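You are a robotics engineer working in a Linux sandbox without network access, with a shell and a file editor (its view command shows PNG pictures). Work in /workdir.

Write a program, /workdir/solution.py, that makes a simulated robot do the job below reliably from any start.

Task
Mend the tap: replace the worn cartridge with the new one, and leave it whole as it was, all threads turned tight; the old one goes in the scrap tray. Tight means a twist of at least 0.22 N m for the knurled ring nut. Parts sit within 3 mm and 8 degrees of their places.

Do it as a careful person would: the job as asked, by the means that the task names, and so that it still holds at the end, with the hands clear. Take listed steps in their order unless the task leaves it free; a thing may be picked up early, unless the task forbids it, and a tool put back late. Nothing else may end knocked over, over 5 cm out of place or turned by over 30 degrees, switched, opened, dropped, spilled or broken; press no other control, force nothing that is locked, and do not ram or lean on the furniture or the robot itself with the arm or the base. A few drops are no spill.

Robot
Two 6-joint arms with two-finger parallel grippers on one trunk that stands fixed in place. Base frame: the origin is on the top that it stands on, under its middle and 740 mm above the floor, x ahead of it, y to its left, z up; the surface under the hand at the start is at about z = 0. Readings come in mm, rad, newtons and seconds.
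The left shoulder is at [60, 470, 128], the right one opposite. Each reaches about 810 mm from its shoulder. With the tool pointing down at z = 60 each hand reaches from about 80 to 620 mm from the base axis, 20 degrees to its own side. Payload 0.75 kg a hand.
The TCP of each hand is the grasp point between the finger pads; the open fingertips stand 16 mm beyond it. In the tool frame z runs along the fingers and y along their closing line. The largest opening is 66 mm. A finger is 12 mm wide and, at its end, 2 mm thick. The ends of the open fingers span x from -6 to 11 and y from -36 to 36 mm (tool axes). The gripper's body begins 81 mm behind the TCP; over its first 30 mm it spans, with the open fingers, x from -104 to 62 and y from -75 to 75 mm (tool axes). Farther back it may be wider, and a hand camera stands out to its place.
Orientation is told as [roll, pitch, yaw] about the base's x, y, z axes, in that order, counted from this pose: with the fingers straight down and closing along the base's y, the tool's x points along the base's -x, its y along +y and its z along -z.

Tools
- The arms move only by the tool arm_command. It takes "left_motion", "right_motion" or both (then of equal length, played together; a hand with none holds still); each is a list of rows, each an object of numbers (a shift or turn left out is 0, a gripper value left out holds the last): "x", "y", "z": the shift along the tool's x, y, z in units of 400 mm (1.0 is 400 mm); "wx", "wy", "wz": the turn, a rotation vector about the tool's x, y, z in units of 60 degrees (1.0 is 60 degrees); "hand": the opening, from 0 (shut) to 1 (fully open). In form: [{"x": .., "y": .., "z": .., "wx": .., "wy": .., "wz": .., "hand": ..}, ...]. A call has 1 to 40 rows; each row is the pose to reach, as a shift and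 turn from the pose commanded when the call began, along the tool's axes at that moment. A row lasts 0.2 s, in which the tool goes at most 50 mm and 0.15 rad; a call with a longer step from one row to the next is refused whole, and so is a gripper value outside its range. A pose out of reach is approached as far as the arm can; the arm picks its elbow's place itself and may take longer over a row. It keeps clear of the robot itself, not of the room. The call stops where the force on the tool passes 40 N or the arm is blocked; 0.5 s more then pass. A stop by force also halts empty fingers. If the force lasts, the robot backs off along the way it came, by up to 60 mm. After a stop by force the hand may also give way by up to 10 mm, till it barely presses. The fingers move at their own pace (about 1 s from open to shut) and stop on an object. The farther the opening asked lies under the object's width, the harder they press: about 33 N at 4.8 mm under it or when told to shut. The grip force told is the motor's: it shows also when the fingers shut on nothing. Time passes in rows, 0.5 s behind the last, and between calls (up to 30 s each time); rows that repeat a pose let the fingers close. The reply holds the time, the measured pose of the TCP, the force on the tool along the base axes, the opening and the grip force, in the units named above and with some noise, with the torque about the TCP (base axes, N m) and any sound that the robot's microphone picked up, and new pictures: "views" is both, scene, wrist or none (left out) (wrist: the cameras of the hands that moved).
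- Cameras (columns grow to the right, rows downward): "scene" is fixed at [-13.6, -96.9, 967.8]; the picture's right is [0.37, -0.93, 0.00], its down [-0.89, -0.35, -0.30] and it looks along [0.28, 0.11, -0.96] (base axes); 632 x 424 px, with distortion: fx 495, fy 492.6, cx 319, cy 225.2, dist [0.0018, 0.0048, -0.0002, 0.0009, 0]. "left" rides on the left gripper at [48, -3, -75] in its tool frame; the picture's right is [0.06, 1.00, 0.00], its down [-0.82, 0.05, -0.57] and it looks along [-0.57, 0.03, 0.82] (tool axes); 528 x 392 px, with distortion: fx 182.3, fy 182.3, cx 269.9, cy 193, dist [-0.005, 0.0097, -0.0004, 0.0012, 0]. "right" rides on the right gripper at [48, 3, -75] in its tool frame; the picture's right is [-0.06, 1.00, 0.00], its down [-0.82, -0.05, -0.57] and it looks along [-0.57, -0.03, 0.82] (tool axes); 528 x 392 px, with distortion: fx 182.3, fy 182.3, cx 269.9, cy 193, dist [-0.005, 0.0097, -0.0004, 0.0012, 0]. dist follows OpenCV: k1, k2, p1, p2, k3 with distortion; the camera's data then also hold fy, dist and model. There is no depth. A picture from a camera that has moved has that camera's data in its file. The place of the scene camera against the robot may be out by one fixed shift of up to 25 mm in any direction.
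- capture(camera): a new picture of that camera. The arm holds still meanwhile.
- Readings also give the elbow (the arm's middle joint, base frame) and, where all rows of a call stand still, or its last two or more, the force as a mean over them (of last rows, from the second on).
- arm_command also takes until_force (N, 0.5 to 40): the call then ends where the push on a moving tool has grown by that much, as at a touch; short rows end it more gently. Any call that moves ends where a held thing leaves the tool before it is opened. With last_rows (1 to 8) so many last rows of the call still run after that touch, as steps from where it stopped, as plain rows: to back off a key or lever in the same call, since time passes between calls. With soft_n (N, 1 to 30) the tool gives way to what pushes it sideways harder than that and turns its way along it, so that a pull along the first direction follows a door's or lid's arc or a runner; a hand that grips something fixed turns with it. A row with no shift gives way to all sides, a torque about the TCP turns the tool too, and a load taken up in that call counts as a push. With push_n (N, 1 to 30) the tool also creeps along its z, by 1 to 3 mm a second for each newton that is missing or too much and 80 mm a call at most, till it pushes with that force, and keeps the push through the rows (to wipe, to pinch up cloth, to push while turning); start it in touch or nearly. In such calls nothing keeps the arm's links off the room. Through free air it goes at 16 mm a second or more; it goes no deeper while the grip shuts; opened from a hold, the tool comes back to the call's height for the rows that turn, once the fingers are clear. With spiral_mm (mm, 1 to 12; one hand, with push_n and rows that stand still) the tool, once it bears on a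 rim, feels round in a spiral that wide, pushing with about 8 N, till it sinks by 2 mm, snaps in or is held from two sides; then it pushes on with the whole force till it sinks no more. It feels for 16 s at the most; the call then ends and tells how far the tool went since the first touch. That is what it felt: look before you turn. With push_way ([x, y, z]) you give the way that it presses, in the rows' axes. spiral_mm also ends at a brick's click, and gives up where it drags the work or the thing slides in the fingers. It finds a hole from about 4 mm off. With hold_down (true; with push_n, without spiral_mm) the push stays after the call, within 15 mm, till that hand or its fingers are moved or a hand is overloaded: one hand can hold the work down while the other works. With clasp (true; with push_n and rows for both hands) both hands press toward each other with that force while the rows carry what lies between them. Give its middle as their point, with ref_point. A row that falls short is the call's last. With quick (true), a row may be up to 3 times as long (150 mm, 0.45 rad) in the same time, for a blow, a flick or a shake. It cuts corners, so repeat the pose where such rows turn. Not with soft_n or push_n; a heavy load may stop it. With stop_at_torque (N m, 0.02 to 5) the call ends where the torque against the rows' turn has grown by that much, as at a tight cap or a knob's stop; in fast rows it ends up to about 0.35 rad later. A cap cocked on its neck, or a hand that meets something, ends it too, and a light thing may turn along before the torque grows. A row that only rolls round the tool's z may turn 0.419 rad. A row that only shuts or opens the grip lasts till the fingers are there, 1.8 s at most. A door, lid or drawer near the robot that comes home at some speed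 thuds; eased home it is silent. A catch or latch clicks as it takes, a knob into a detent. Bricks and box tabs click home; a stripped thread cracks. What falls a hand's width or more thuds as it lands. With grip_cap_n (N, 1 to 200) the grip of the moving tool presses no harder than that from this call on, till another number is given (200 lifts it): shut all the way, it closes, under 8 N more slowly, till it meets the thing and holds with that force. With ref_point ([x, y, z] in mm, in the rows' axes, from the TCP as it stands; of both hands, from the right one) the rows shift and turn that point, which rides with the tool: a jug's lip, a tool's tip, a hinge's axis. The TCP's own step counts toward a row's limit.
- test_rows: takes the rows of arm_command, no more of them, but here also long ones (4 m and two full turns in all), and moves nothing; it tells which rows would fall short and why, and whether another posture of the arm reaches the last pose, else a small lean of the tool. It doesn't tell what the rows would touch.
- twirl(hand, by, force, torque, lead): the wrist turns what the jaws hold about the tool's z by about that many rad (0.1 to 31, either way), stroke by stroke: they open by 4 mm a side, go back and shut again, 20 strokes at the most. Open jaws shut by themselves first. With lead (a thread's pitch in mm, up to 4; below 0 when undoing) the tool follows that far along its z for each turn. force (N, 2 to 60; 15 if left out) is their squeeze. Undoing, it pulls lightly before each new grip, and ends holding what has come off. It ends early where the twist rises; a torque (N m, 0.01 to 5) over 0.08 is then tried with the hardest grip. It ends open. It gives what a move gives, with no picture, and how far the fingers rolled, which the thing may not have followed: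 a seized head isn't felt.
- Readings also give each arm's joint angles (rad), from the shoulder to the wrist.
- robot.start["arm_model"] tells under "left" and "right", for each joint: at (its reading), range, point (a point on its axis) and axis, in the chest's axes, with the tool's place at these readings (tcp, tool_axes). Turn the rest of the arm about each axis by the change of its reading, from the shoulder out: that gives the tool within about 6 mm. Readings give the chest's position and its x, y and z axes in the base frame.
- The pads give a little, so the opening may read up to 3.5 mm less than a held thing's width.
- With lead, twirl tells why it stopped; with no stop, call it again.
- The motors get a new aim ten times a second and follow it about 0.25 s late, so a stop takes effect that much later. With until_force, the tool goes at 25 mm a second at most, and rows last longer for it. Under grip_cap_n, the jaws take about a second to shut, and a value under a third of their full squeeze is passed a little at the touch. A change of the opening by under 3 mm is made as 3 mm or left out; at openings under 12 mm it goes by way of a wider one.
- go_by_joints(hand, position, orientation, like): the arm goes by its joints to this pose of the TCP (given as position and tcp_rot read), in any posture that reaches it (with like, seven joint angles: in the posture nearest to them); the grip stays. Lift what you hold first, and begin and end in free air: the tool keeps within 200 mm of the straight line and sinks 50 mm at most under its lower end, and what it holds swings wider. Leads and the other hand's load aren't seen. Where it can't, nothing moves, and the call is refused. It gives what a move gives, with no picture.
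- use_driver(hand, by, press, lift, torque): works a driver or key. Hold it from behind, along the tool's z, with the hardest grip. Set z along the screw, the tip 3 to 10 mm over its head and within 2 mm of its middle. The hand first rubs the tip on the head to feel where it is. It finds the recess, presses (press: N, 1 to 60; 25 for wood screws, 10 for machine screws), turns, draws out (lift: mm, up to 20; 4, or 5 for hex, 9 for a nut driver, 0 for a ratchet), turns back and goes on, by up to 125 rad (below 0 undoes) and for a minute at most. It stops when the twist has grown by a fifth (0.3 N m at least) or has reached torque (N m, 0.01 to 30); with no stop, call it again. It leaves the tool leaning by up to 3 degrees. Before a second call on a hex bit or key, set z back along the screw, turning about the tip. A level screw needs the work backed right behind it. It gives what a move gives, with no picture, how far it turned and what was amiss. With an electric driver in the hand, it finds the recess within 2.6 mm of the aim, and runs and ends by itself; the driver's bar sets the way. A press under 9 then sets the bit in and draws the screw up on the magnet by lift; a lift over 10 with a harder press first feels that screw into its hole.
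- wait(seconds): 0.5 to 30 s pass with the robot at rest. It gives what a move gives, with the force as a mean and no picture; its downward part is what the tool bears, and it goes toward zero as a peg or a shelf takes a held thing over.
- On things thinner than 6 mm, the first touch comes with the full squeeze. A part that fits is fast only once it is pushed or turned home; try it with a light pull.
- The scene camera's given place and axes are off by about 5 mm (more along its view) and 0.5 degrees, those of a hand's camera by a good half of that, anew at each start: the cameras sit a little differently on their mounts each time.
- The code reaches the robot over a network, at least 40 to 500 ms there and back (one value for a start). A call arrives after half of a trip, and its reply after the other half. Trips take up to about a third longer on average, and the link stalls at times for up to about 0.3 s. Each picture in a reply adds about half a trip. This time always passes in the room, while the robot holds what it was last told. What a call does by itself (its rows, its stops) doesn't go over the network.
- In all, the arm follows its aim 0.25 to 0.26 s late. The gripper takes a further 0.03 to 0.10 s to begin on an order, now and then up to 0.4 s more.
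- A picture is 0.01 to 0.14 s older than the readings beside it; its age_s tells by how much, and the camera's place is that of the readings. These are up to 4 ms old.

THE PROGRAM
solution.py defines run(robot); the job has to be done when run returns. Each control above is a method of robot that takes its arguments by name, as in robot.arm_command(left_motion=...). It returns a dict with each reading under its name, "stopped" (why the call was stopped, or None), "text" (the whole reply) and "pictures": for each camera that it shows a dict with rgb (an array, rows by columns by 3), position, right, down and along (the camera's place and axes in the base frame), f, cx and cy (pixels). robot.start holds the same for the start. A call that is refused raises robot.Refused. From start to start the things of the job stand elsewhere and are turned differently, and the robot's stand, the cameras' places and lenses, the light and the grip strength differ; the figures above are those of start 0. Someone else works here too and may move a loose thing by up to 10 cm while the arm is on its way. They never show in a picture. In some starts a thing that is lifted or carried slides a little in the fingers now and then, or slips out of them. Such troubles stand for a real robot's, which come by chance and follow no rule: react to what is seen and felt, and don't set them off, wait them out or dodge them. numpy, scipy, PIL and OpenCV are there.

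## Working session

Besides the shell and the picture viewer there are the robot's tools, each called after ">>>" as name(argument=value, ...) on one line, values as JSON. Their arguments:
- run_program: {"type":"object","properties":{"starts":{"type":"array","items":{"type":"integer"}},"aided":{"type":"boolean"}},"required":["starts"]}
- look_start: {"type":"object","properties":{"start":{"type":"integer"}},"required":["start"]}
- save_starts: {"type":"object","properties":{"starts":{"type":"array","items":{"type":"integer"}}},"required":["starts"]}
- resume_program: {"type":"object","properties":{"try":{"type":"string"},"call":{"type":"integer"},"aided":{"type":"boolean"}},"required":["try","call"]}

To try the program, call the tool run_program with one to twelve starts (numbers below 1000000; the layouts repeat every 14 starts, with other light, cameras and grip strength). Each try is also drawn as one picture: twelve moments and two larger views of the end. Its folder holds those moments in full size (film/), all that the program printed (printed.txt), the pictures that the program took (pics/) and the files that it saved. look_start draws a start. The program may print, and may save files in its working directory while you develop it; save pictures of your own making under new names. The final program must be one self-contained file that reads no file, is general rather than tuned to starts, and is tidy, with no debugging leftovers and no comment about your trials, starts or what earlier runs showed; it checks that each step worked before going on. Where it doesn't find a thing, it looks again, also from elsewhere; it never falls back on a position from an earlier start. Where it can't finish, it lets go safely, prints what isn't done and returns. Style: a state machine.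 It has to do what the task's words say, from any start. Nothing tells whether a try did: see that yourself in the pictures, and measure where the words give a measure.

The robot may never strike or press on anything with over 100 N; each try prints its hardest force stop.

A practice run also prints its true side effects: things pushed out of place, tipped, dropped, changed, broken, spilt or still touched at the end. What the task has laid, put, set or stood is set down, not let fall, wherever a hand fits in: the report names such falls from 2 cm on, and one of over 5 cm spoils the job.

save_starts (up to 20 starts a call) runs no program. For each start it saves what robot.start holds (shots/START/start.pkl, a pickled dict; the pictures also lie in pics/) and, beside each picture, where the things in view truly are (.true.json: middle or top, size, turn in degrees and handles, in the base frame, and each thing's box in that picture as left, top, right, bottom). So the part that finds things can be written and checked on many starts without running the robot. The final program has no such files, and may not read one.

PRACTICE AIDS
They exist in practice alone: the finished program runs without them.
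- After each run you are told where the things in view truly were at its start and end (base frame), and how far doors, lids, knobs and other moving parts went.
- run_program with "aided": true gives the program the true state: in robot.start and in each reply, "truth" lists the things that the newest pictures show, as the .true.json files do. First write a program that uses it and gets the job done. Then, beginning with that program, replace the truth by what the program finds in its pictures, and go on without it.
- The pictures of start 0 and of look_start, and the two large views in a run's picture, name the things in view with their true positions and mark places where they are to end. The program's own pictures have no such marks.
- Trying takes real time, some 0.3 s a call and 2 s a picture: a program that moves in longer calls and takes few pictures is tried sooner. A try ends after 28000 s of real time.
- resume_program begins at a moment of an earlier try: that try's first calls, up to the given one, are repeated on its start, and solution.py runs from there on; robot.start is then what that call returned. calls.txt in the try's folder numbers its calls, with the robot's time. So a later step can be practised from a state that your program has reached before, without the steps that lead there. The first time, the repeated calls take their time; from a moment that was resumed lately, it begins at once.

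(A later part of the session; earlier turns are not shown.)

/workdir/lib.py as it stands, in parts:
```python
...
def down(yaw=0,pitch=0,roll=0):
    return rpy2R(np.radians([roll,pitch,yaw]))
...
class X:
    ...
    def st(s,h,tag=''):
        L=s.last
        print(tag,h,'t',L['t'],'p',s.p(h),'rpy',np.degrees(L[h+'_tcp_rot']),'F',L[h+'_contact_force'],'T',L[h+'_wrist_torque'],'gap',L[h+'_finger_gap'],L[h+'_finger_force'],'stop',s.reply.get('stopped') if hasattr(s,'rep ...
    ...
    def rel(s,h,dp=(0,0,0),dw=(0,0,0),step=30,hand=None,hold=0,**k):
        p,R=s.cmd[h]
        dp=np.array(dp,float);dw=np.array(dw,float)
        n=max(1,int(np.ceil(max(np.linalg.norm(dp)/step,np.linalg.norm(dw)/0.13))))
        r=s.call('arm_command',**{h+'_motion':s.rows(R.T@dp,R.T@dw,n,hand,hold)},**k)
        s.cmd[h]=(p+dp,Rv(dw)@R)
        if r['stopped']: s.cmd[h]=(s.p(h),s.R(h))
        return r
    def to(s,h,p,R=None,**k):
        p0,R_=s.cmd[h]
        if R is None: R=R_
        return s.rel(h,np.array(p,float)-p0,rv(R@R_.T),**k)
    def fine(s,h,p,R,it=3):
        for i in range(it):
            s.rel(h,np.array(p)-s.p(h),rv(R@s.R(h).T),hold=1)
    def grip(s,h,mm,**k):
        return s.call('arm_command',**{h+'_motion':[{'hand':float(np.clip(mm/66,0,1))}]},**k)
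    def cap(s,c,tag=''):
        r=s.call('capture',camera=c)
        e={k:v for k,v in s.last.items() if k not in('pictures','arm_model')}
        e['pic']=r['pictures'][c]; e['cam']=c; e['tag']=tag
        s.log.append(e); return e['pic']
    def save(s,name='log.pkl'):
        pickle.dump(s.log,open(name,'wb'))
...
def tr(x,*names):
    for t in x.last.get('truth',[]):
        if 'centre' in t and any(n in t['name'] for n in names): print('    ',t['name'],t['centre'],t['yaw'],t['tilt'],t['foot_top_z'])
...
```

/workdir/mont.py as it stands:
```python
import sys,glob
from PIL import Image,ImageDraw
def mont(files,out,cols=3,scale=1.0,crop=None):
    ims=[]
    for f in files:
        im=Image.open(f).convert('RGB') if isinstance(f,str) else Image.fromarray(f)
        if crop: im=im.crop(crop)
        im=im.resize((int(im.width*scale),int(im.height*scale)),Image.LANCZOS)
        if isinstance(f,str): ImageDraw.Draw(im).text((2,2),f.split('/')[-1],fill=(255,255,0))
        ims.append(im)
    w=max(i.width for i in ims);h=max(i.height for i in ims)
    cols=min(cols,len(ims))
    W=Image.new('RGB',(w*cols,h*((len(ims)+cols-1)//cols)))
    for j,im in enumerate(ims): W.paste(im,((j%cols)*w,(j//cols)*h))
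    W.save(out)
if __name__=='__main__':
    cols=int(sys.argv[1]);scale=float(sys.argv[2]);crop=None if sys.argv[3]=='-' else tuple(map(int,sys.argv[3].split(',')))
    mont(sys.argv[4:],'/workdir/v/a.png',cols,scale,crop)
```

>>> resume_program(try="runs/006_start0", call=78, aided=true)

```text
start 0: the program ran to its end; ended at 205 s after 100 calls; force stops 1, the hardest at 44 N; side effects: none; picture: runs/007_start0/film.png
truly, at the start (base frame, mm): new cartridge middle [325.0, 1.0, 31.0], turned 120.0 degrees; chrome shroud middle [215.0, 50.0, 99.0], turned -90.0 degrees; tap lever middle [215.0, 18.0, 137.0], turned -90.0 degrees; scrap tray top [212.0, -259.0, 4.0], turned -172.0 degrees; scrap tray middle [212.0, -259.0, 15.0], turned -172.0 degrees; mixer tap leaflet middle [569.0, -110.0, 133.0], turned -110.0 degrees
truly, at the end (base frame, mm): new cartridge middle [325.0, 1.0, 31.0], turned 120.0 degrees; knurled ring nut middle [215.0, 50.0, 103.0], turned -144.0 degrees; chrome shroud middle [192.0, 210.0, 21.0], turned -91.0 degrees; tap lever middle [300.0, 173.0, 13.0], turned -91.0 degrees; worn cartridge middle [215.0, 50.0, 109.0], turned -90.0 degrees; scrap tray top [212.0, -259.0, 4.0], turned -172.0 degrees; scrap tray middle [212.0, -259.0, 15.0], turned -172.0 degrees; mixer tap leaflet middle [569.0, -110.0, 133.0], turned -110.0 degrees
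 stop None
grip left t 163.7 p [212.9  52.  115.6] rpy [ -1.09  -0.57 179.91] F [-3.0, 7.6, -0.5] T [-0.14, -0.06, 0.02] gap 47.1 32.9 stop None
turn left t 165.8 p [216.3  52.1 116.8] rpy [ 0.92  0.29 -0.29] F [-2.7, 10.5, -0.3] T [-0.23, -0.06, 0.04] gap 47.1 32.6 stop None
lift left t 166.8 p [216.1  52.  121.2] rpy [ 1.32  0.4  -0.11] F [-1.2, 3.6, -3.7] T [-0.25, -0.03, 0.0] gap 47.1 33.1 stop None
     knurled ring nut [214.0, 50.0, 110.0] 105.0 3 [94.0, 126.0]
pre left t 173.9 p [213.8  50.8 115. ] rpy [ -0.97  -0.29 179.91] F [0.9, 1.5, 0.6] T [-0.19, -0.02, -0.01] gap 66.0 0.0 stop None
grip left t 175.6 p [213.5  52.4 113.3] rpy [ -1.6   -0.52 179.97] F [-1.5, 6.1, 2.1] T [-0.33, -0.03, 0.05] gap 47.4 32.2 stop None
turn left t 177.1 p [225.2  73.9 111.6] rpy [  -3.61    4.47 -116.48] F [0.6, 5.0, 5.7] T [-0.26, 0.07, -0.18] gap 33.8 25.4 stop stopped in row 5 (left hand): the force on the tool passed its limit at 44 N (the readings are from after the stop); the commanded pose is now the measured one
lift left t 179.1 p [232.4  80.9 114.3] rpy [  -4.13    5.67 -114.94] F [-0.5, 1.9, -1.2] T [-0.22, -0.1, -0.01] gap 0.0 25.3 stop stopped in row 2 (left hand): the held thing left the tool; the commanded pose is now the measured one
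     knurled ring nut [215.0, 50.0, 104.0] 54.0 0 [90.0, 118.0]
pre left t 187.9 p [248.6  24.4 110.3] rpy [  1.15   6.42 180.02] F [24.0, -7.0, 5.2] T [0.42, 0.52, -0.77] gap 66.0 0.1 stop None
grip left t 189.4 p [185.6   3.7 110. ] rpy [  2.58   3.38 179.62] F [1.3, -5.3, 0.8] T [-0.23, -0.06, -0.07] gap 0.0 26.4 stop None
turn left t 191.6 p [184.9   6.6 107.7] rpy [-1.89 -3.32 -0.86] F [-1.2, 6.9, -1.3] T [-0.18, 0.03, -0.05] gap 0.0 25.8 stop None
lift left t 192.6 p [184.7   7.2 112.3] rpy [-1.55 -3.21 -0.69] F [-0.6, 2.2, -3.2] T [-0.2, -0.15, -0.07] gap 0.0 25.6 stop None
     knurled ring nut [215.0, 50.0, 103.0] -93.0 0 [89.0, 117.0]
pre left t 200.0 p [182.   80.3 117.3] rpy [  0.    -4.41 176.59] F [-3.3, -14.1, -3.8] T [-0.1, -0.16, -0.2] gap 66.0 0.4 stop None
grip left t 202.0 p [203.6  90.5 118.8] rpy [  -0.63   -3.9  -179.62] F [2.3, -6.1, -0.8] T [-0.03, 0.07, 0.03] gap 0.0 25.7 stop None
turn left t 204.3 p [203.4  92.5 122.1] rpy [0.8  3.67 0.11] F [-0.4, 0.1, -4.3] T [-0.19, -0.06, 0.0] gap 0.0 25.9 stop None
lift left t 205.2 p [203.1  92.8 128.2] rpy [0.97 3.78 0.29] F [0.4, -0.5, -4.8] T [-0.22, -0.05, 0.03] gap 0.0 26.2 stop None
     knurled ring nut [215.0, 50.0, 103.0] -144.0 0 [89.0, 117.0]
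```

```bash
cd /workdir; head -47 runs/007_start0/printed.txt | cut -c1-140 | sed 's/stop None//;s/left //'; python3 mont.py 5 1.2 110,0,420,290 $(ls runs/007_start0/pics/*_left.png | head -n 10)
```

```text
grip t 84.5 p [214.5  51.3 103.7] rpy [ -0.69   1.43 -90.18] F [1.0, -5.1, 0.5] T [-0.03, -0.01, 0.02] gap 48.7 33.4 
brk t 85.2 p [214.5  51.3 103.7] rpy [ -0.69   1.43 -89.27] F [3.8, -10.0, 0.7] T [0.22, 0.34, -0.16] gap 48.7 32.9 
brk t 86.0 p [214.6  51.3 103.7] rpy [ -0.57   1.38 -86.63] F [4.6, -9.4, 0.9] T [0.2, 0.37, -0.13] gap 48.7 33.1 
brk t 86.8 p [214.6  51.3 103.8] rpy [ -0.52   1.43 -83.65] F [3.9, -7.8, -0.1] T [-0.06, 0.57, -0.06] gap 48.7 33.3 
brk t 87.5 p [214.6  51.3 103.8] rpy [ -0.52   1.38 -81.53] F [3.8, -10.1, -0.2] T [0.25, 0.39, -0.05] gap 48.7 33.2 
brk t 88.4 p [214.7  51.4 103.8] rpy [ -0.52   1.38 -78.9 ] F [3.9, -10.3, 0.2] T [0.1, 0.64, 0.0] gap 48.7 32.4 
brk t 89.3 p [214.7  51.4 103.8] rpy [ -0.4    1.43 -76.89] F [4.2, -9.7, -1.2] T [0.17, 0.4, -0.06] gap 48.7 32.7 
     knurled ring nut [215.0, 50.0, 100.0] -77.0 0 [86.0, 114.0]
pre t 94.9 p [213.9  51.6 108.5] rpy [ -1.32  -0.63 179.68] F [1.0, -1.6, -3.8] T [-0.05, 0.04, 0.0] gap 65.7 0.0 
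grip t 96.5 p [214.   52.2 108.9] rpy [ -1.43  -0.57 179.79] F [2.1, -1.6, -2.2] T [-0.01, 0.16, 0.0] gap 47.4 33.0 
turn t 98.8 p [215.3  52.2 109.9] rpy [ 1.32  0.52 -0.69] F [0.7, 0.0, -0.9] T [-0.04, 0.06, -0.04] gap 47.4 32.7 
lift t 99.7 p [215.   52.2 111.4] rpy [ 1.6   0.57 -0.4 ] F [-0.7, 2.4, -25.8] T [-0.46, -0.17, -0.02] gap 47.4 32.8 
     knurled ring nut [215.0, 50.0, 100.0] 104.0 0 [86.0, 114.0]
pre t 105.9 p [214.1  49.7 112.9] rpy [ -0.8   -0.4  179.68] F [2.0, -2.8, 0.0] T [-0.1, 0.03, -0.02] gap 66.0 0.0 
grip t 107.6 p [213.9  52.2 112.3] rpy [  -1.32   -0.4  -179.79] F [1.3, -2.7, 1.4] T [0.36, 0.18, 0.03] gap 47.4 32.4 
turn t 109.7 p [215.   52.4 112.6] rpy [ 1.2   0.23 -0.63] F [2.9, -6.1, 4.4] T [0.25, 0.06, -0.03] gap 47.4 32.4 
lift t 110.7 p [214.9  52.4 112.7] rpy [ 1.2   0.23 -0.4 ] F [0.8, 1.0, -17.8] T [-0.54, -0.3, -0.02] gap 47.4 32.8 
     knurled ring nut [215.0, 50.0, 101.0] -75.0 0 [87.0, 115.0]
pre t 117.2 p [212.2  52.6 111.8] rpy [ -1.38  -0.57 179.91] F [-3.1, 8.1, -2.8] T [-0.24, -0.08, -0.03] gap 66.0 0.0 
grip t 118.9 p [212.2  52.3 112.1] rpy [  -1.38   -0.57 -179.91] F [-2.1, 5.9, 0.3] T [-0.54, -0.11, 0.0] gap 47.4 33.1 
turn t 121.1 p [216.4  52.1 112.7] rpy [1.32 0.57 0.11] F [-1.6, 5.2, 0.9] T [-0.49, 0.17, -0.01] gap 47.4 32.7 
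lift t 122.0 p [216.3  52.1 112.8] rpy [1.49 0.63 0.4 ] F [-1.7, 3.7, -17.0] T [-0.76, -0.04, -0.06] gap 47.4 33.1 
     knurled ring nut [215.0, 50.0, 102.0] 106.0 0 [88.0, 116.0]
pre t 128.5 p [212.6  50.5 109.1] rpy [ -1.09  -0.57 179.68] F [2.4, -6.8, 1.2] T [0.24, 0.04, 0.03] gap 66.0 0.1 
grip t 130.2 p [212.6  52.1 109. ] rpy [ -1.6   -0.69 179.85] F [-0.7, 3.2, 0.4] T [-0.16, -0.02, -0.02] gap 47.4 33.3 
turn t 132.4 p [216.3  52.2 109.7] rpy [ 1.2   0.69 -0.4 ] F [-1.1, 5.5, 0.2] T [-0.41, -0.04, -0.09] gap 47.4 32.0 
lift t 133.4 p [216.3  52.2 109.8] rpy [1.38 0.8  0.  ] F [-0.8, 3.5, -14.5] T [-0.62, -0.21, 0.0] gap 47.4 32.9 
     knurled ring nut [215.0, 50.0, 103.0] -74.0 0 [89.0, 117.0]
pre t 139.9 p [214.7  52.  109.4] rpy [ -1.49  -0.29 179.79] F [-0.9, 0.2, -3.5] T [-0.24, 0.03, 0.04] gap 66.0 0.1 
grip t 141.5 p [214.7  52.3 109.6] rpy [ -1.6   -0.29 179.79] F [0.5, 0.4, -3.1] T [-0.19, 0.04, 0.0] gap 47.4 32.6 
turn t 143.7 p [214.3  52.1 111.3] rpy [ 1.6   0.46 -0.92] F [-1.5, 1.9, 0.1] T [-0.26, 0.15, -0.01] gap 47.4 32.8 
lift t 144.6 p [214.   52.1 112.5] rpy [ 2.12  0.57 -0.52] F [-1.3, 4.4, -21.1] T [-0.53, -0.13, 0.05] gap 47.4 32.9 
     knurled ring nut [215.0, 50.0, 104.0] 105.0 0 [90.0, 118.0]
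pre t 150.7 p [213.9  51.8 113.3] rpy [ -1.2   -0.4  179.79] F [4.2, -10.9, -0.2] T [0.26, -0.02, -0.03] gap 66.0 0.1 
grip t 152.2 p [213.9  52.3 113.4] rpy [ -1.26  -0.4  179.91] F [4.2, -9.6, 0.6] T [0.2, 0.18, -0.01] gap 47.4 32.7 
turn t 154.4 p [215.2  52.3 113.9] rpy [ 1.03  0.52 -0.17] F [3.2, -5.4, -1.0] T [-0.18, -0.09, -0.02] gap 47.1 32.7 
lift t 155.3 p [215.1  52.7 117.3] rpy [1.32 0.57 0.  ] F [2.3, -6.1, -8.1] T [-0.26, -0.1, 0.02] gap 47.1 32.9 
     knurled ring nut [215.0, 50.0, 108.0] -74.0 0 [93.0, 122.0]
pre t 162.0 p [212.2  51.3 115.3] rpy [ -0.97  -0.57 179.91] F [-1.7, 7.5, -1.2] T [0.01, 0.05, 0.0] gap 66.0 0.0 
grip t 163.7 p [212.9  52.  115.6] rpy [ -1.09  -0.57 179.91] F [-3.0, 7.6, -0.5] T [-0.14, -0.06, 0.02] gap 47.1 32.9 
turn t 165.8 p [216.3  52.1 116.8] rpy [ 0.92  0.29 -0.29] F [-2.7, 10.5, -0.3] T [-0.23, -0.06, 0.04] gap 47.1 32.6 
lift t 166.8 p [216.1  52.  121.2] rpy [ 1.32  0.4  -0.11] F [-1.2, 3.6, -3.7] T [-0.25, -0.03, 0.0] gap 47.1 33.1 
     knurled ring nut [214.0, 50.0, 110.0] 105.0 3 [94.0, 126.0]
pre t 173.9 p [213.8  50.8 115. ] rpy [ -0.97  -0.29 179.91] F [0.9, 1.5, 0.6] T [-0.19, -0.02, -0.01] gap 66.0 0.0 
grip t 175.6 p [213.5  52.4 113.3] rpy [ -1.6   -0.52 179.97] F [-1.5, 6.1, 2.1] T [-0.33, -0.03, 0.05] gap 47.4 32.2 
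turn t 177.1 p [225.2  73.9 111.6] rpy [  -3.61    4.47 -116.48] F [0.6, 5.0, 5.7] T [-0.26, 0.07, -0.18] gap 33.8 25.4 stop stopped in
lift t 179.1 p [232.4  80.9 114.3] rpy [  -4.13    5.67 -114.94] F [-0.5, 1.9, -1.2] T [-0.22, -0.1, -0.01] gap 0.0 25.3 stop stopped i
```

View /workdir/v/a.png

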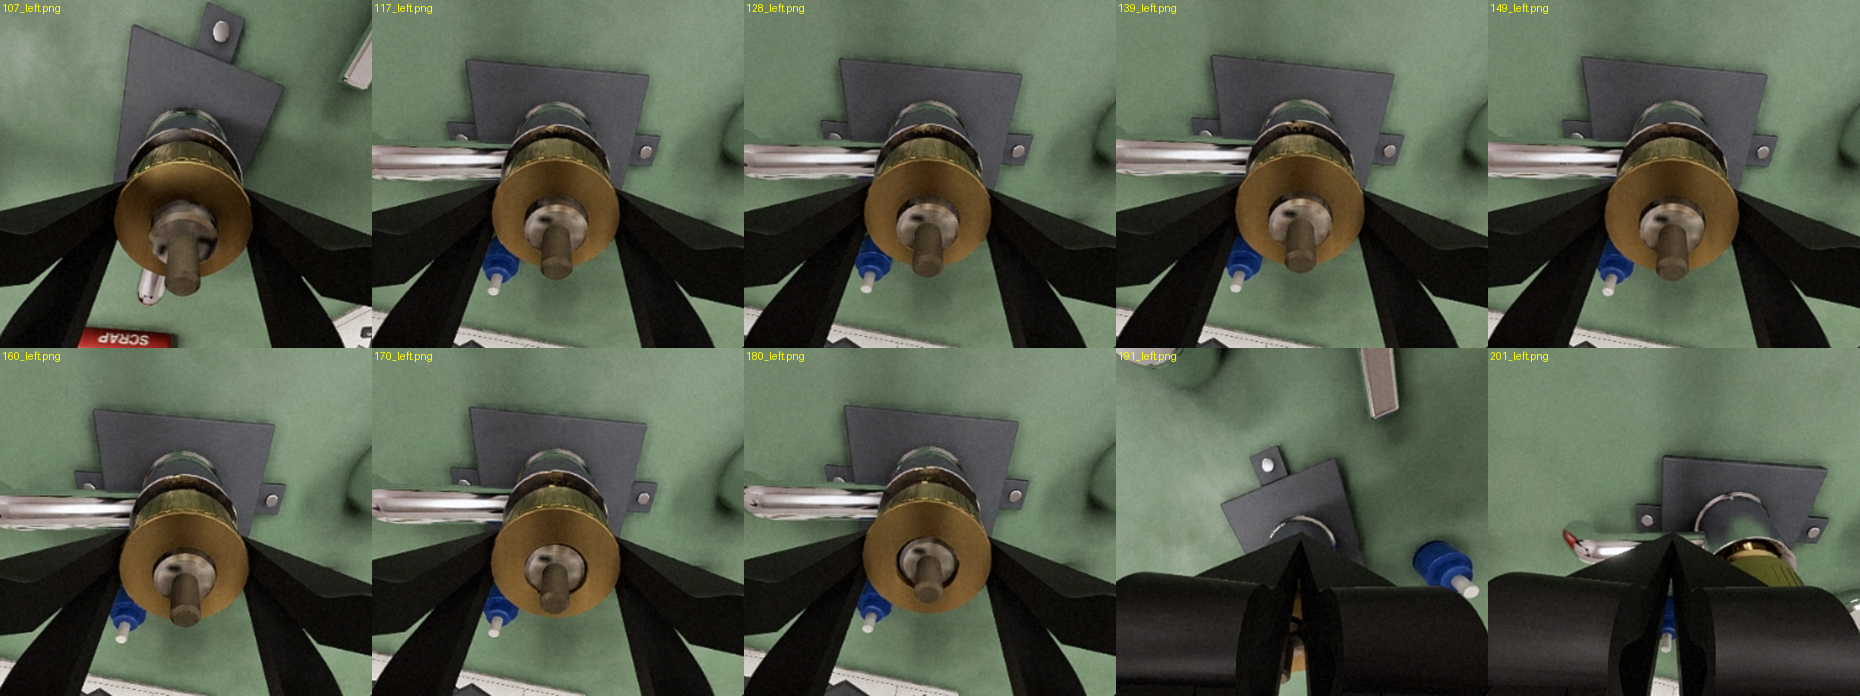

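```bash
cd /workdir; grep -n "155\.\|154\." runs/007_start0/calls.txt; cat > solution.py <<'EOF'
import sys,os
sys.path.insert(0,'/workdir')
from lib import *
def run(robot):
    x=X(robot)
    h='left'
    R=down(-90,1.2,-0.4)
    A=np.array([214.5,52.2,0.])
    z=np.array([0,0,1.])
    def side(zz,tag):
        x.to('right',[215,-90,zz],down(90,-50)); x.st('right'); x.cap('right',tag)
    x.rel(h,60*z,step=8); x.cap(h);tr(x,'nut')
    x.to(h,x.cmd[h][0]+60*z,R); x.cap(h);tr(x,'nut')
    x.to('right',[215,-200,200],down(90,-50));side(140,'side')
    x.to('right',[215,-200,200],down(90,-50))
    x.to(h,[215,60,260],down(-90,-55)); x.to('right',[215,-60,220],down(90,-75)); x.cap('right','nut under')
    x.to('right',[215,-200,200],down(90,-50)); x.to(h,A+220*z,R)
    B=np.array([115,190,0.])
    x.to(h,B+200*z); x.to(h,B+70*z); x.fine(h,B+50*z,R); x.cap(h);tr(x,'nut')
    x.rel(h,-50*z,step=3,until_force=6); x.st(h,'down');tr(x,'nut')
    x.grip(h,66); x.rel(h,60*z); x.cap(h);tr(x,'nut')
    x.rel(h,120*z)
    x.to(h,A+190*z,R); x.fine(h,A+160*z,R); x.st(h); x.cap(h)
    x.to(h,x.cmd[h][0]-40*z,step=8); x.fine(h,A+119*z,R); x.st(h,'pre'); x.cap(h)
    x.grip(h,0); x.st(h,'grip'); x.cap(h)
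    for i in range(8):
        x.rel(h,5*z,step=2.5); x.st(h,'pull')
    x.cap(h);tr(x,'worn')
    x.rel(h,60*z); x.cap(h); side(140,'side2')
    x.to('right',[215,-200,200],down(90,-50))
    x.to(h,[215,60,260],down(-90,-55)); x.to('right',[215,-60,220],down(90,-75)); x.cap('right','cart under')
    x.to('right',[215,-200,200],down(90,-50)); x.to(h,A+220*z,R)
    B=np.array([130,100,0.])
    x.to(h,B+200*z); x.to(h,B+90*z); x.fine(h,B+60*z,R); x.cap(h);tr(x,'worn')
    x.rel(h,-50*z,step=3,until_force=6); x.st(h,'down');tr(x,'worn')
    x.grip(h,66); x.rel(h,60*z); x.cap(h);tr(x,'worn')
    x.rel(h,120*z)
    x.to(h,A+190*z,R); x.fine(h,A+120*z,R); x.st(h); x.cap(h)
    x.fine(h,A+[0,-40,120],R); x.st(h); x.cap(h)
    x.save()
EOF
```

```text
140:140 154.4 s arm_command
141:141 155.3 s arm_command
142:142 155.4 s capture
```

>>> resume_program(try="runs/007_start0", call=141, aided=true)

```text
start 0: the program ran to its end; ended at 238 s after 75 calls; force stops 0; side effects: none; picture: runs/008_start0/film.png
truly, at the start (base frame, mm): new cartridge middle [325.0, 1.0, 31.0], turned 120.0 degrees; chrome shroud middle [215.0, 50.0, 99.0], turned -90.0 degrees; tap lever middle [215.0, 18.0, 137.0], turned -90.0 degrees; scrap tray top [212.0, -259.0, 4.0], turned -172.0 degrees; scrap tray middle [212.0, -259.0, 15.0], turned -172.0 degrees; mixer tap leaflet middle [569.0, -110.0, 133.0], turned -110.0 degrees
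truly, at the end (base frame, mm): new cartridge middle [325.0, 1.0, 31.0], turned 120.0 degrees; knurled ring nut middle [115.0, 187.0, 14.0], turned -165.0 degrees; chrome shroud middle [192.0, 210.0, 21.0], turned -91.0 degrees; tap lever middle [300.0, 173.0, 13.0], turned -91.0 degrees; worn cartridge middle [130.0, 94.0, 31.0], turned -90.0 degrees; scrap tray top [212.0, -259.0, 4.0], turned -172.0 degrees; scrap tray middle [212.0, -259.0, 15.0], turned -172.0 degrees; mixer tap leaflet middle [569.0, -110.0, 133.0], turned -110.0 degrees
ng nut [115.0, 187.0, 14.0] -165.0 1 [0.0, 29.0]
     knurled ring nut [115.0, 187.0, 14.0] -165.0 0 [0.0, 28.0]
 left t 192.5 p [216.7  51.9 160.1] rpy [ -0.11   1.09 -90.01] F [0.8, -0.2, 3.5] T [0.22, 0.13, -0.01] gap 66.0 0.0 stop None
pre left t 197.1 p [214.3  53.  116.8] rpy [ -0.57   1.6  -90.01] F [0.9, -0.1, -1.5] T [-0.27, -0.06, 0.03] gap 66.0 0.0 stop None
grip left t 198.5 p [214.4  54.1 116.7] rpy [ -0.63   1.78 -90.01] F [-0.2, 0.4, 0.0] T [-0.03, -0.01, 0.03] gap 33.5 32.4 stop None
pull left t 199.6 p [214.3  54.2 116.9] rpy [ -0.69   1.89 -90.01] F [-1.1, 4.3, -7.8] T [-0.38, -0.13, -0.04] gap 33.5 33.1 stop None
pull left t 200.5 p [214.3  54.5 119.1] rpy [ -0.8    2.18 -90.01] F [-2.1, 5.8, -14.4] T [-0.33, -0.15, -0.01] gap 33.5 32.5 stop None
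pull left t 201.5 p [214.5  54.6 121.7] rpy [ -0.8    2.41 -90.01] F [-2.7, 4.8, -15.4] T [-0.41, -0.12, 0.01] gap 33.5 33.0 stop None
pull left t 202.4 p [214.3  54.8 125.2] rpy [ -0.92   2.69 -90.01] F [-1.3, 4.4, -14.5] T [-0.33, -0.13, 0.0] gap 33.5 32.6 stop None
pull left t 203.4 p [214.3  55.1 129.4] rpy [ -0.97   2.86 -90.01] F [-0.3, 1.0, -10.5] T [-0.28, -0.07, -0.04] gap 33.5 33.2 stop None
pull left t 204.4 p [214.7  54.2 136.6] rpy [ -1.03   2.81 -90.01] F [1.7, -1.6, -5.3] T [-0.21, -0.14, 0.04] gap 33.5 32.9 stop None
pull left t 205.3 p [214.5  54.4 142.4] rpy [ -1.03   2.92 -90.01] F [-0.2, -0.4, -6.0] T [-0.2, -0.13, 0.0] gap 33.5 32.8 stop None
pull left t 206.3 p [214.5  54.  147.9] rpy [ -1.03   2.92 -90.13] F [1.1, -1.9, -5.2] T [-0.19, -0.1, -0.01] gap 33.5 32.4 stop None
     worn cartridge [215.0, 50.0, 140.0] -90.0 1 [109.0, 171.0]
 right t 209.0 p [212.4 -94.9 136. ] rpy [ -0.29 -48.99  90.3 ] F [-2.7, -5.1, -0.4] T [-0.04, 0.12, 0.18] gap 66.0 0.1 stop None
     worn cartridge [130.0, 95.0, 52.0] -91.0 3 [20.0, 84.0]
down left t 226.9 p [130.1 100.   39.3] rpy [ -0.29   1.2  -89.78] F [0.3, -0.4, -1.2] T [-0.26, 0.03, 0.05] gap 33.5 32.8 stop stopped in row 9 (left hand): the force on the tool changed by as much as was asked; the commanded pose now lies on the row's line, as far along as the tool got
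     worn cartridge [130.0, 95.0, 32.0] -90.0 2 [0.0, 63.0]
     worn cartridge [130.0, 94.0, 31.0] -90.0 0 [0.0, 62.0]
 left t 235.1 p [214.2  51.5 119.3] rpy [ -0.23   1.49 -90.18] F [1.4, -0.6, 0.7] T [-0.23, 0.0, -0.05] gap 65.7 0.0 stop None
 left t 238.2 p [214.    9.7 119.6] rpy [ -0.4    1.09 -90.01] F [2.3, -6.1, 2.6] T [0.21, 0.16, -0.03] gap 65.7 0.1 stop None
```

```bash
cd /workdir; ls runs/008_start0/pics/*.png | xargs -n1 basename | tr '\n' ' '; python3 - <<'EOF'
import pickle,numpy as np
from mont import mont
L=pickle.load(open('runs/008_start0/log.pkl','rb'))
print([(i,e['cam'],e['tag']) for i,e in enumerate(L)])
S=[2,3,11,12,6,7,8,9,10,14,15,16]
mont([L[i]['pic']['rgb'][(80 if L[i]['cam']=='right' else 0):(360 if L[i]['cam']=='right' else 280),150:380] for i in S],'v/a.png',4,2.1)
EOF
```

```text
173_left.png 176_left.png 179_right.png 184_right.png 193_left.png 197_left.png 204_left.png 209_left.png 211_left.png 221_left.png 223_left.png 225_right.png 230_right.png 239_left.png 243_left.png 249_left.png 254_left.png [(0, 'left', ''), (1, 'left', ''), (2, 'right', 'side'), (3, 'right', 'nut under'), (4, 'left', ''), (5, 'left', ''), (6, 'left', ''), (7, 'left', ''), (8, 'left', ''), (9, 'left', ''), (10, 'left', ''), (11, 'right', 'side2'), (12, 'right', 'cart under'), (13, 'left', ''), (14, 'left', ''), (15, 'left', ''), (16, 'left', '')]
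```

View /workdir/v/a.png

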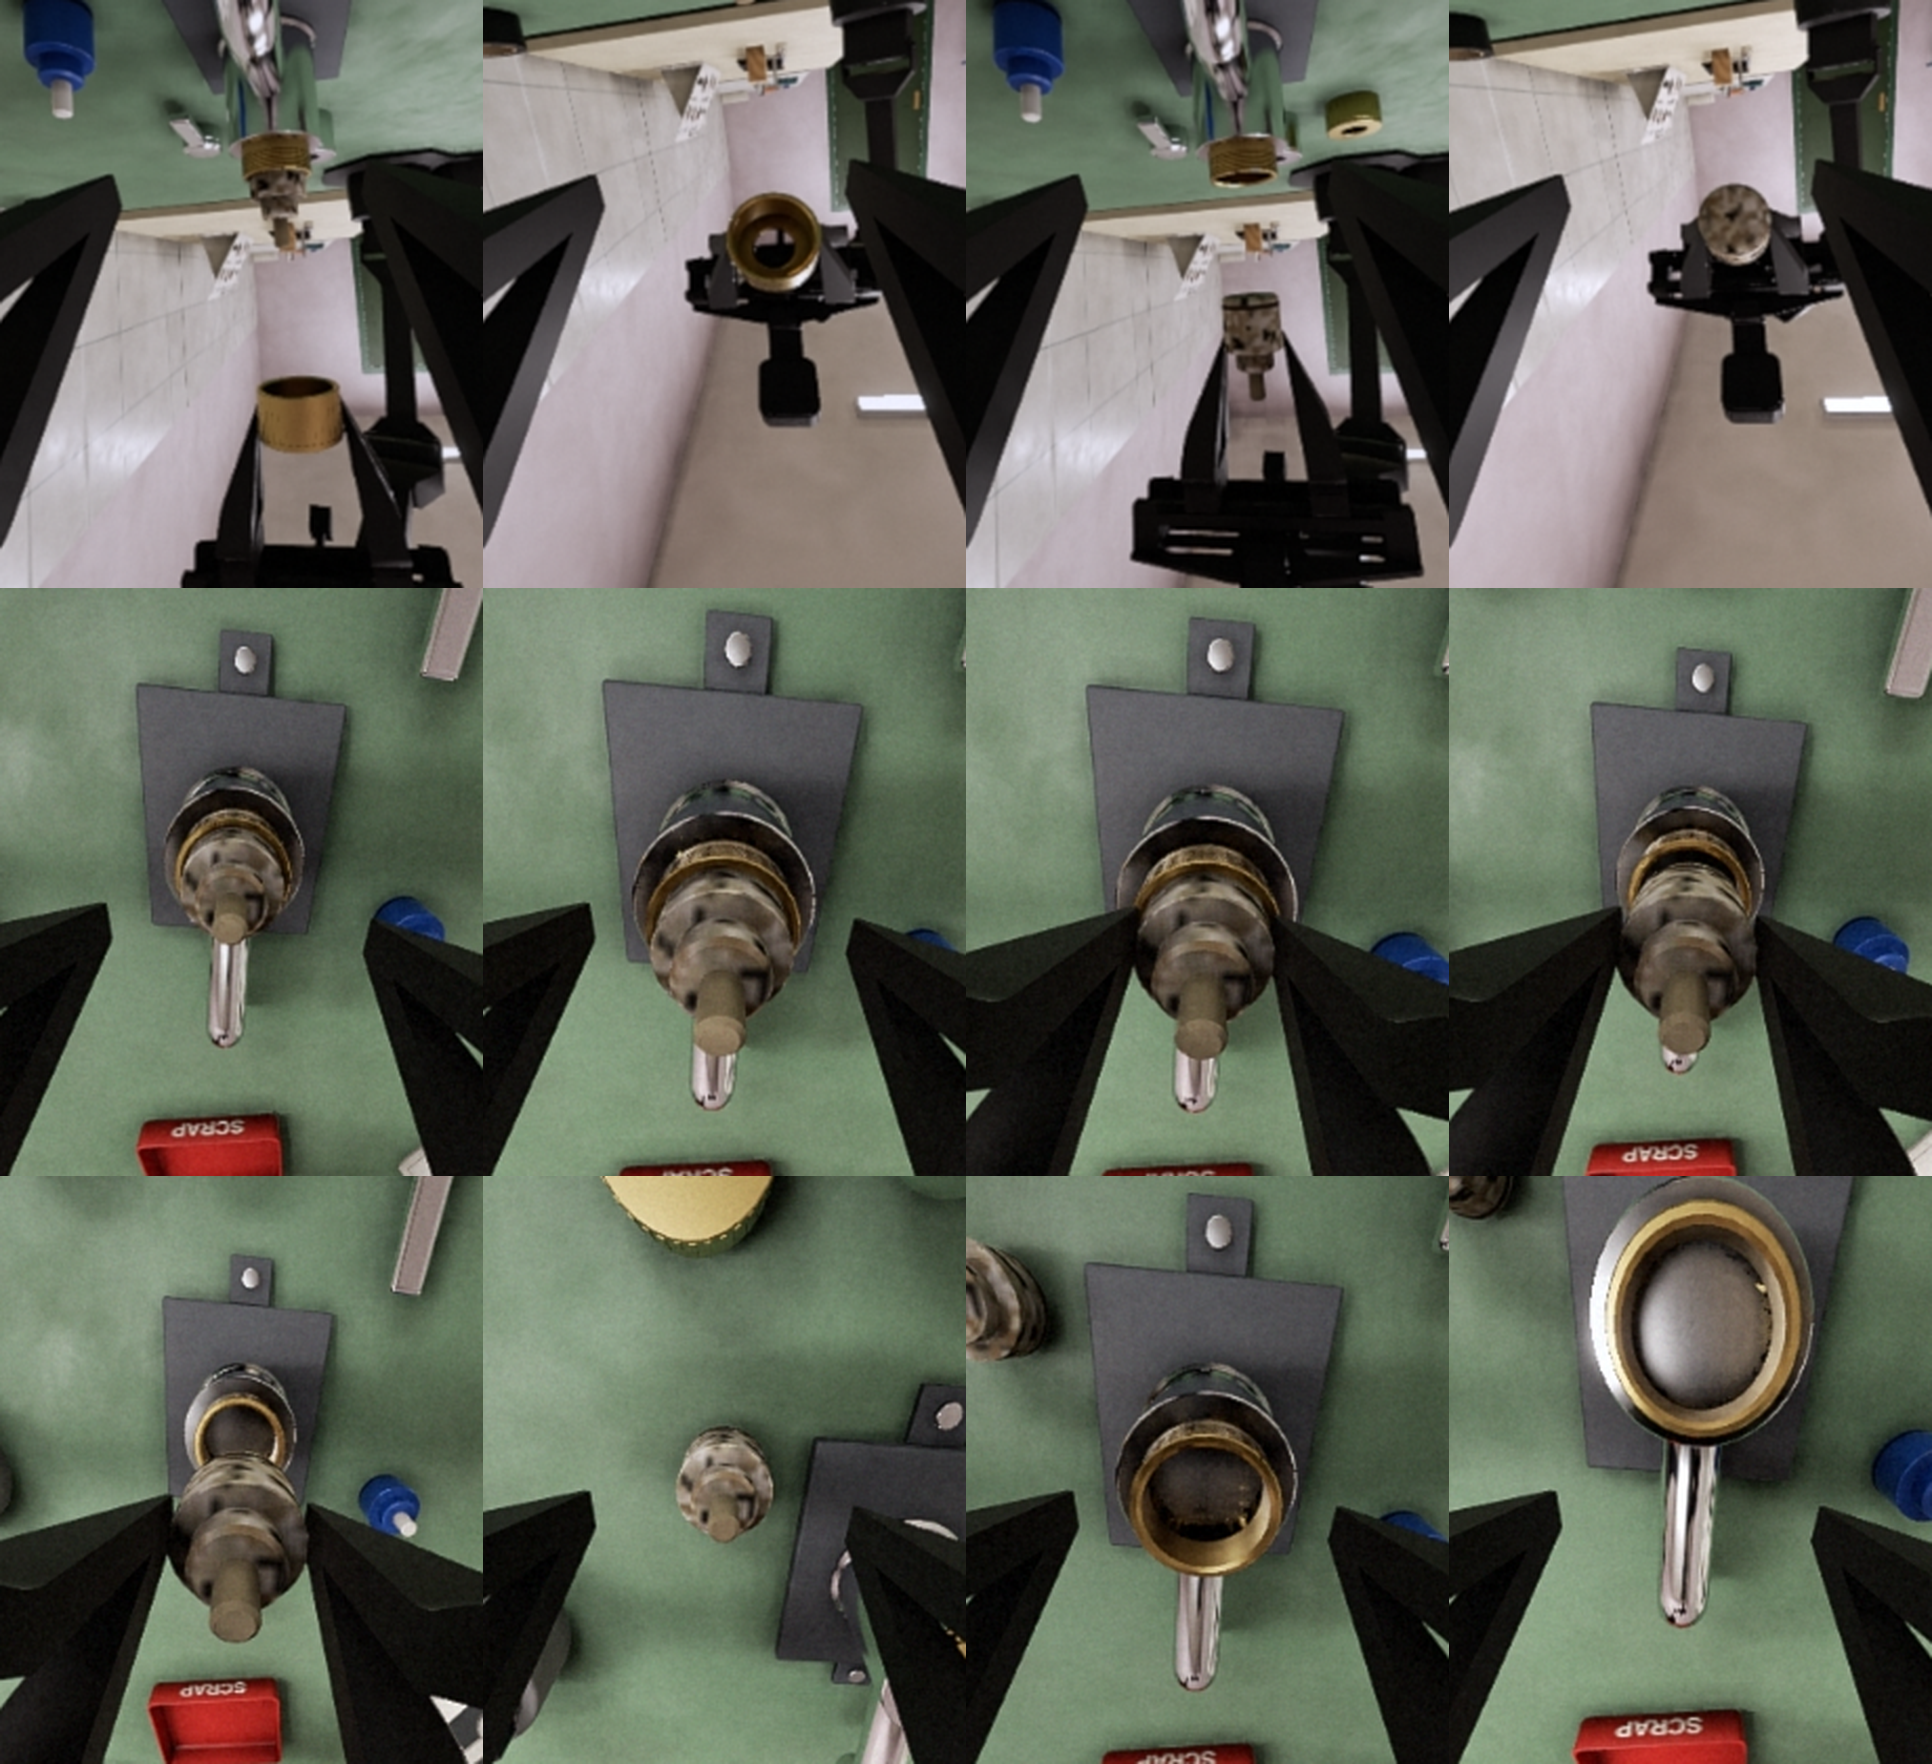

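>>> save_starts(starts=[14,15,16,17,18,19,20,21,22,23,24,25,26,27,28,29,30,31,32,33])

```text
shots/14: start.pkl, pics/000_scene.true.json, pics/000_right.true.json, pics/000_left.true.json
shots/15: start.pkl, pics/000_scene.true.json, pics/000_right.true.json, pics/000_left.true.json
shots/16: start.pkl, pics/000_scene.true.json, pics/000_right.true.json, pics/000_left.true.json
shots/17: start.pkl, pics/000_scene.true.json, pics/000_right.true.json, pics/000_left.true.json
shots/18: start.pkl, pics/000_scene.true.json, pics/000_right.true.json, pics/000_left.true.json
shots/19: start.pkl, pics/000_scene.true.json, pics/000_right.true.json, pics/000_left.true.json
shots/20: start.pkl, pics/000_scene.true.json, pics/000_right.true.json, pics/000_left.true.json
shots/21: start.pkl, pics/000_scene.true.json, pics/000_right.true.json, pics/000_left.true.json
shots/22: start.pkl, pics/000_scene.true.json, pics/000_right.true.json, pics/000_left.true.json
shots/23: start.pkl, pics/000_scene.true.json, pics/000_right.true.json, pics/000_left.true.json
shots/24: start.pkl, pics/000_scene.true.json, pics/000_right.true.json, pics/000_left.true.json
shots/25: start.pkl, pics/000_scene.true.json, pics/000_right.true.json, pics/000_left.true.json
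shots/26: start.pkl, pics/000_scene.true.json, pics/000_right.true.json, pics/000_left.true.json
shots/27: start.pkl, pics/000_scene.true.json, pics/000_right.true.json, pics/000_left.true.json
shots/28: start.pkl, pics/000_scene.true.json, pics/000_right.true.json, pics/000_left.true.json
shots/29: start.pkl, pics/000_scene.true.json, pics/000_right.true.json, pics/000_left.true.json
shots/30: start.pkl, pics/000_scene.true.json, pics/000_right.true.json, pics/000_left.true.json
shots/31: start.pkl, pics/000_scene.true.json, pics/000_right.true.json, pics/000_left.true.json
shots/32: start.pkl, pics/000_scene.true.json, pics/000_right.true.json, pics/000_left.true.json
shots/33: start.pkl, pics/000_scene.true.json, pics/000_right.true.json, pics/000_left.true.json
```

>>> save_starts(starts=[34,35,36,37,38,39,40,41,42,43,44,45,46,47,48,49,50,51,52,53])

```text
shots/34: start.pkl, pics/000_scene.true.json, pics/000_right.true.json, pics/000_left.true.json
shots/35: start.pkl, pics/000_scene.true.json, pics/000_right.true.json, pics/000_left.true.json
shots/36: start.pkl, pics/000_scene.true.json, pics/000_right.true.json, pics/000_left.true.json
shots/37: start.pkl, pics/000_scene.true.json, pics/000_right.true.json, pics/000_left.true.json
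shots/38: start.pkl, pics/000_scene.true.json, pics/000_right.true.json, pics/000_left.true.json
shots/39: start.pkl, pics/000_scene.true.json, pics/000_right.true.json, pics/000_left.true.json
shots/40: start.pkl, pics/000_scene.true.json, pics/000_right.true.json, pics/000_left.true.json
shots/41: start.pkl, pics/000_scene.true.json, pics/000_right.true.json, pics/000_left.true.json
shots/42: start.pkl, pics/000_scene.true.json, pics/000_right.true.json, pics/000_left.true.json
shots/43: start.pkl, pics/000_scene.true.json, pics/000_right.true.json, pics/000_left.true.json
shots/44: start.pkl, pics/000_scene.true.json, pics/000_right.true.json, pics/000_left.true.json
shots/45: start.pkl, pics/000_scene.true.json, pics/000_right.true.json, pics/000_left.true.json
shots/46: start.pkl, pics/000_scene.true.json, pics/000_right.true.json, pics/000_left.true.json
shots/47: start.pkl, pics/000_scene.true.json, pics/000_right.true.json, pics/000_left.true.json
shots/48: start.pkl, pics/000_scene.true.json, pics/000_right.true.json, pics/000_left.true.json
shots/49: start.pkl, pics/000_scene.true.json, pics/000_right.true.json, pics/000_left.true.json
shots/50: start.pkl, pics/000_scene.true.json, pics/000_right.true.json, pics/000_left.true.json
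shots/51: start.pkl, pics/000_scene.true.json, pics/000_right.true.json, pics/000_left.true.json
shots/52: start.pkl, pics/000_scene.true.json, pics/000_right.true.json, pics/000_left.true.json
shots/53: start.pkl, pics/000_scene.true.json, pics/000_right.true.json, pics/000_left.true.json
```

>>> save_starts(starts=[54,55,56,57,58,59,60,61,62,63,64,65,66,67,68,69,70,71,72,73])

```text
shots/54: start.pkl, pics/000_scene.true.json, pics/000_right.true.json, pics/000_left.true.json
shots/55: start.pkl, pics/000_scene.true.json, pics/000_right.true.json, pics/000_left.true.json
shots/56: start.pkl, pics/000_scene.true.json, pics/000_right.true.json, pics/000_left.true.json
shots/57: start.pkl, pics/000_scene.true.json, pics/000_right.true.json, pics/000_left.true.json
shots/58: start.pkl, pics/000_scene.true.json, pics/000_right.true.json, pics/000_left.true.json
shots/59: start.pkl, pics/000_scene.true.json, pics/000_right.true.json, pics/000_left.true.json
shots/60: start.pkl, pics/000_scene.true.json, pics/000_right.true.json, pics/000_left.true.json
shots/61: start.pkl, pics/000_scene.true.json, pics/000_right.true.json, pics/000_left.true.json
shots/62: start.pkl, pics/000_scene.true.json, pics/000_right.true.json, pics/000_left.true.json
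shots/63: start.pkl, pics/000_scene.true.json, pics/000_right.true.json, pics/000_left.true.json
shots/64: start.pkl, pics/000_scene.true.json, pics/000_right.true.json, pics/000_left.true.json
shots/65: start.pkl, pics/000_scene.true.json, pics/000_right.true.json, pics/000_left.true.json
shots/66: start.pkl, pics/000_scene.true.json, pics/000_right.true.json, pics/000_left.true.json
shots/67: start.pkl, pics/000_scene.true.json, pics/000_right.true.json, pics/000_left.true.json
shots/68: start.pkl, pics/000_scene.true.json, pics/000_right.true.json, pics/000_left.true.json
shots/69: start.pkl, pics/000_scene.true.json, pics/000_right.true.json, pics/000_left.true.json
shots/70: start.pkl, pics/000_scene.true.json, pics/000_right.true.json, pics/000_left.true.json
shots/71: start.pkl, pics/000_scene.true.json, pics/000_right.true.json, pics/000_left.true.json
shots/72: start.pkl, pics/000_scene.true.json, pics/000_right.true.json, pics/000_left.true.json
shots/73: start.pkl, pics/000_scene.true.json, pics/000_right.true.json, pics/000_left.true.json
```

```bash
cd /workdir; python3 -c "
import json,pickle,numpy as np
np.set_printoptions(precision=3,suppress=True)
for i in [0,14,28,42,1,15,29,2,16,30,4,18,32]:
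    T={}
    for c in ['scene','left','right']:
        for t in json.load(open(f'shots/{i}/pics/000_{c}.true.json'))['things']:
            if 'centre' in t:T[t['name'][:8]]=(t['centre'][:2],t['yaw'])
    s=pickle.load(open(f'shots/{i}/start.pkl','rb'));P=s['pictures']
    print(i,s['left_position'],P['scene']['position'],P['scene']['f'],P['left']['f'],P['left']['cx'],P['left']['cy'],P['left']['rgb'].shape,s['chest position'],T)
from mont import mont
mont([f'shots/{i}/pics/000_{c}.png' for i in range(14,74,5) for c in ('left','right')],'v/a.png',6,0.6)
"
```

```text
0 [272.1, 96.5, 289.0] [-13.6 -96.9 967.8] 495.0 182.3 269.9 193.0 (392, 528, 3) [-0.1, 0.0, 128.0] {'new cart': ([325.0, 1.0], 120.0), 'chrome s': ([215.0, 50.0], -90.0), 'tap leve': ([215.0, 18.0], -90.0), 'scrap tr': ([212.0, -259.0], -172.0), 'mixer ta': ([569.0, -110.0], -110.0)}
14 [263.8, 118.0, 289.4] [ 37.6  38.5 972.9] 525.7 182.3 269.9 193.0 (392, 528, 3) [-0.1, 0.1, 128.0] {'new cart': ([325.0, 1.0], 120.0), 'chrome s': ([215.0, 50.0], -90.0), 'tap leve': ([215.0, 18.0], -90.0), 'scrap tr': ([212.0, -259.0], -172.0), 'mixer ta': ([569.0, -110.0], -110.0)}
28 [274.1, 91.0, 289.2] [-335.4 -597.3  418.9] 567.3 182.3 269.9 193.0 (392, 528, 3) [-0.0, -0.0, 127.8] {'new cart': ([325.0, 1.0], 120.0), 'chrome s': ([215.0, 50.0], -90.0), 'tap leve': ([215.0, 18.0], -90.0), 'scrap tr': ([212.0, -259.0], -172.0), 'mixer ta': ([569.0, -110.0], -110.0)}
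42 [273.0, 93.8, 288.9] [-140.3 -108.3 1294. ] 597.6 182.3 269.9 193.0 (392, 528, 3) [-0.1, -0.2, 127.9] {'new cart': ([325.0, 1.0], 120.0), 'chrome s': ([215.0, 50.0], -90.0), 'tap leve': ([215.0, 18.0], -90.0), 'scrap tr': ([212.0, -259.0], -172.0), 'mixer ta': ([569.0, -110.0], -110.0)}
1 [302.0, 183.5, 289.8] [-116.  -148.1  974.5] 543.0 182.3 269.9 193.0 (392, 528, 3) [-0.1, 0.0, 128.0] {'new cart': ([130.0, -47.0], 175.0), 'chrome s': ([165.0, 100.0], -90.0), 'tap leve': ([165.0, 68.0], -90.0), 'mixer ta': ([412.0, -135.0], -75.0), 'scrap tr': ([122.0, -197.0], -130.0)}
15 [323.0, 265.8, 290.6] [-183.3 -526.4  794.5] 510.7 182.3 269.9 193.0 (392, 528, 3) [-0.1, 0.0, 127.9] {'new cart': ([130.0, -47.0], 175.0), 'chrome s': ([165.0, 100.0], -90.0), 'tap leve': ([165.0, 68.0], -90.0), 'mixer ta': ([412.0, -135.0], -75.0), 'scrap tr': ([122.0, -197.0], -130.0)}
29 [272.5, 225.7, 325.8] [-141.5 -131.6  980.7] 544.6 182.3 269.9 193.0 (392, 528, 3) [0.1, 0.1, 128.1] {'new cart': ([130.0, -47.0], 175.0), 'chrome s': ([165.0, 100.0], -90.0), 'tap leve': ([165.0, 68.0], -90.0), 'mixer ta': ([412.0, -135.0], -75.0), 'scrap tr': ([122.0, -197.0], -130.0)}
2 [274.3, 89.5, 288.9] [-317.5 -410.8  761.9] 558.7 182.3 269.9 193.0 (392, 528, 3) [-0.1, -0.0, 128.0] {'new cart': ([144.0, -79.0], -3.0), 'chrome s': ([115.0, 50.0], -90.0), 'tap leve': ([115.0, 18.0], -90.0), 'mixer ta': ([359.0, -207.0], -106.0), 'scrap tr': ([99.0, -200.0], 100.0)}
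16 [269.1, 103.8, 289.0] [-204.8  107.6 1254.2] 597.6 182.3 269.9 193.0 (392, 528, 3) [0.1, -0.0, 128.0] {'new cart': ([144.0, -79.0], -3.0), 'chrome s': ([115.0, 50.0], -90.0), 'tap leve': ([115.0, 18.0], -90.0), 'mixer ta': ([359.0, -207.0], -106.0), 'scrap tr': ([99.0, -200.0], 100.0)}
30 [273.0, 93.0, 288.4] [-158.3 -199.   915.4] 569.8 182.3 269.9 193.0 (392, 528, 3) [0.1, 0.0, 128.1] {'new cart': ([144.0, -79.0], -3.0), 'chrome s': ([115.0, 50.0], -90.0), 'tap leve': ([115.0, 18.0], -90.0), 'mixer ta': ([359.0, -207.0], -106.0), 'scrap tr': ([99.0, -200.0], 100.0)}
4 [300.8, 470.9, 325.1] [-111.2  -79.6 1098.6] 597.6 182.3 269.9 193.0 (392, 528, 3) [-0.0, 0.1, 127.8] {'new cart': ([277.0, -227.0], -170.0), 'chrome s': ([215.0, -50.0], -90.0), 'tap leve': ([215.0, -82.0], -90.0), 'scrap tr': ([225.0, -400.0], -90.0)}
18 [300.6, 470.7, 325.1] [  -3.3  -32.3 1139.3] 597.6 182.3 269.9 193.0 (392, 528, 3) [-0.1, 0.1, 128.1] {'new cart': ([277.0, -227.0], -170.0), 'chrome s': ([215.0, -50.0], -90.0), 'tap leve': ([215.0, -82.0], -90.0), 'scrap tr': ([225.0, -400.0], -90.0)}
32 [300.7, 470.8, 325.1] [  84.8 -262.9 1123.4] 597.6 182.3 269.9 193.0 (392, 528, 3) [-0.1, -0.1, 128.1] {'new cart': ([277.0, -227.0], -170.0), 'chrome s': ([215.0, -50.0], -90.0), 'tap leve': ([215.0, -82.0], -90.0), 'scrap tr': ([225.0, -400.0], -90.0)}
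```

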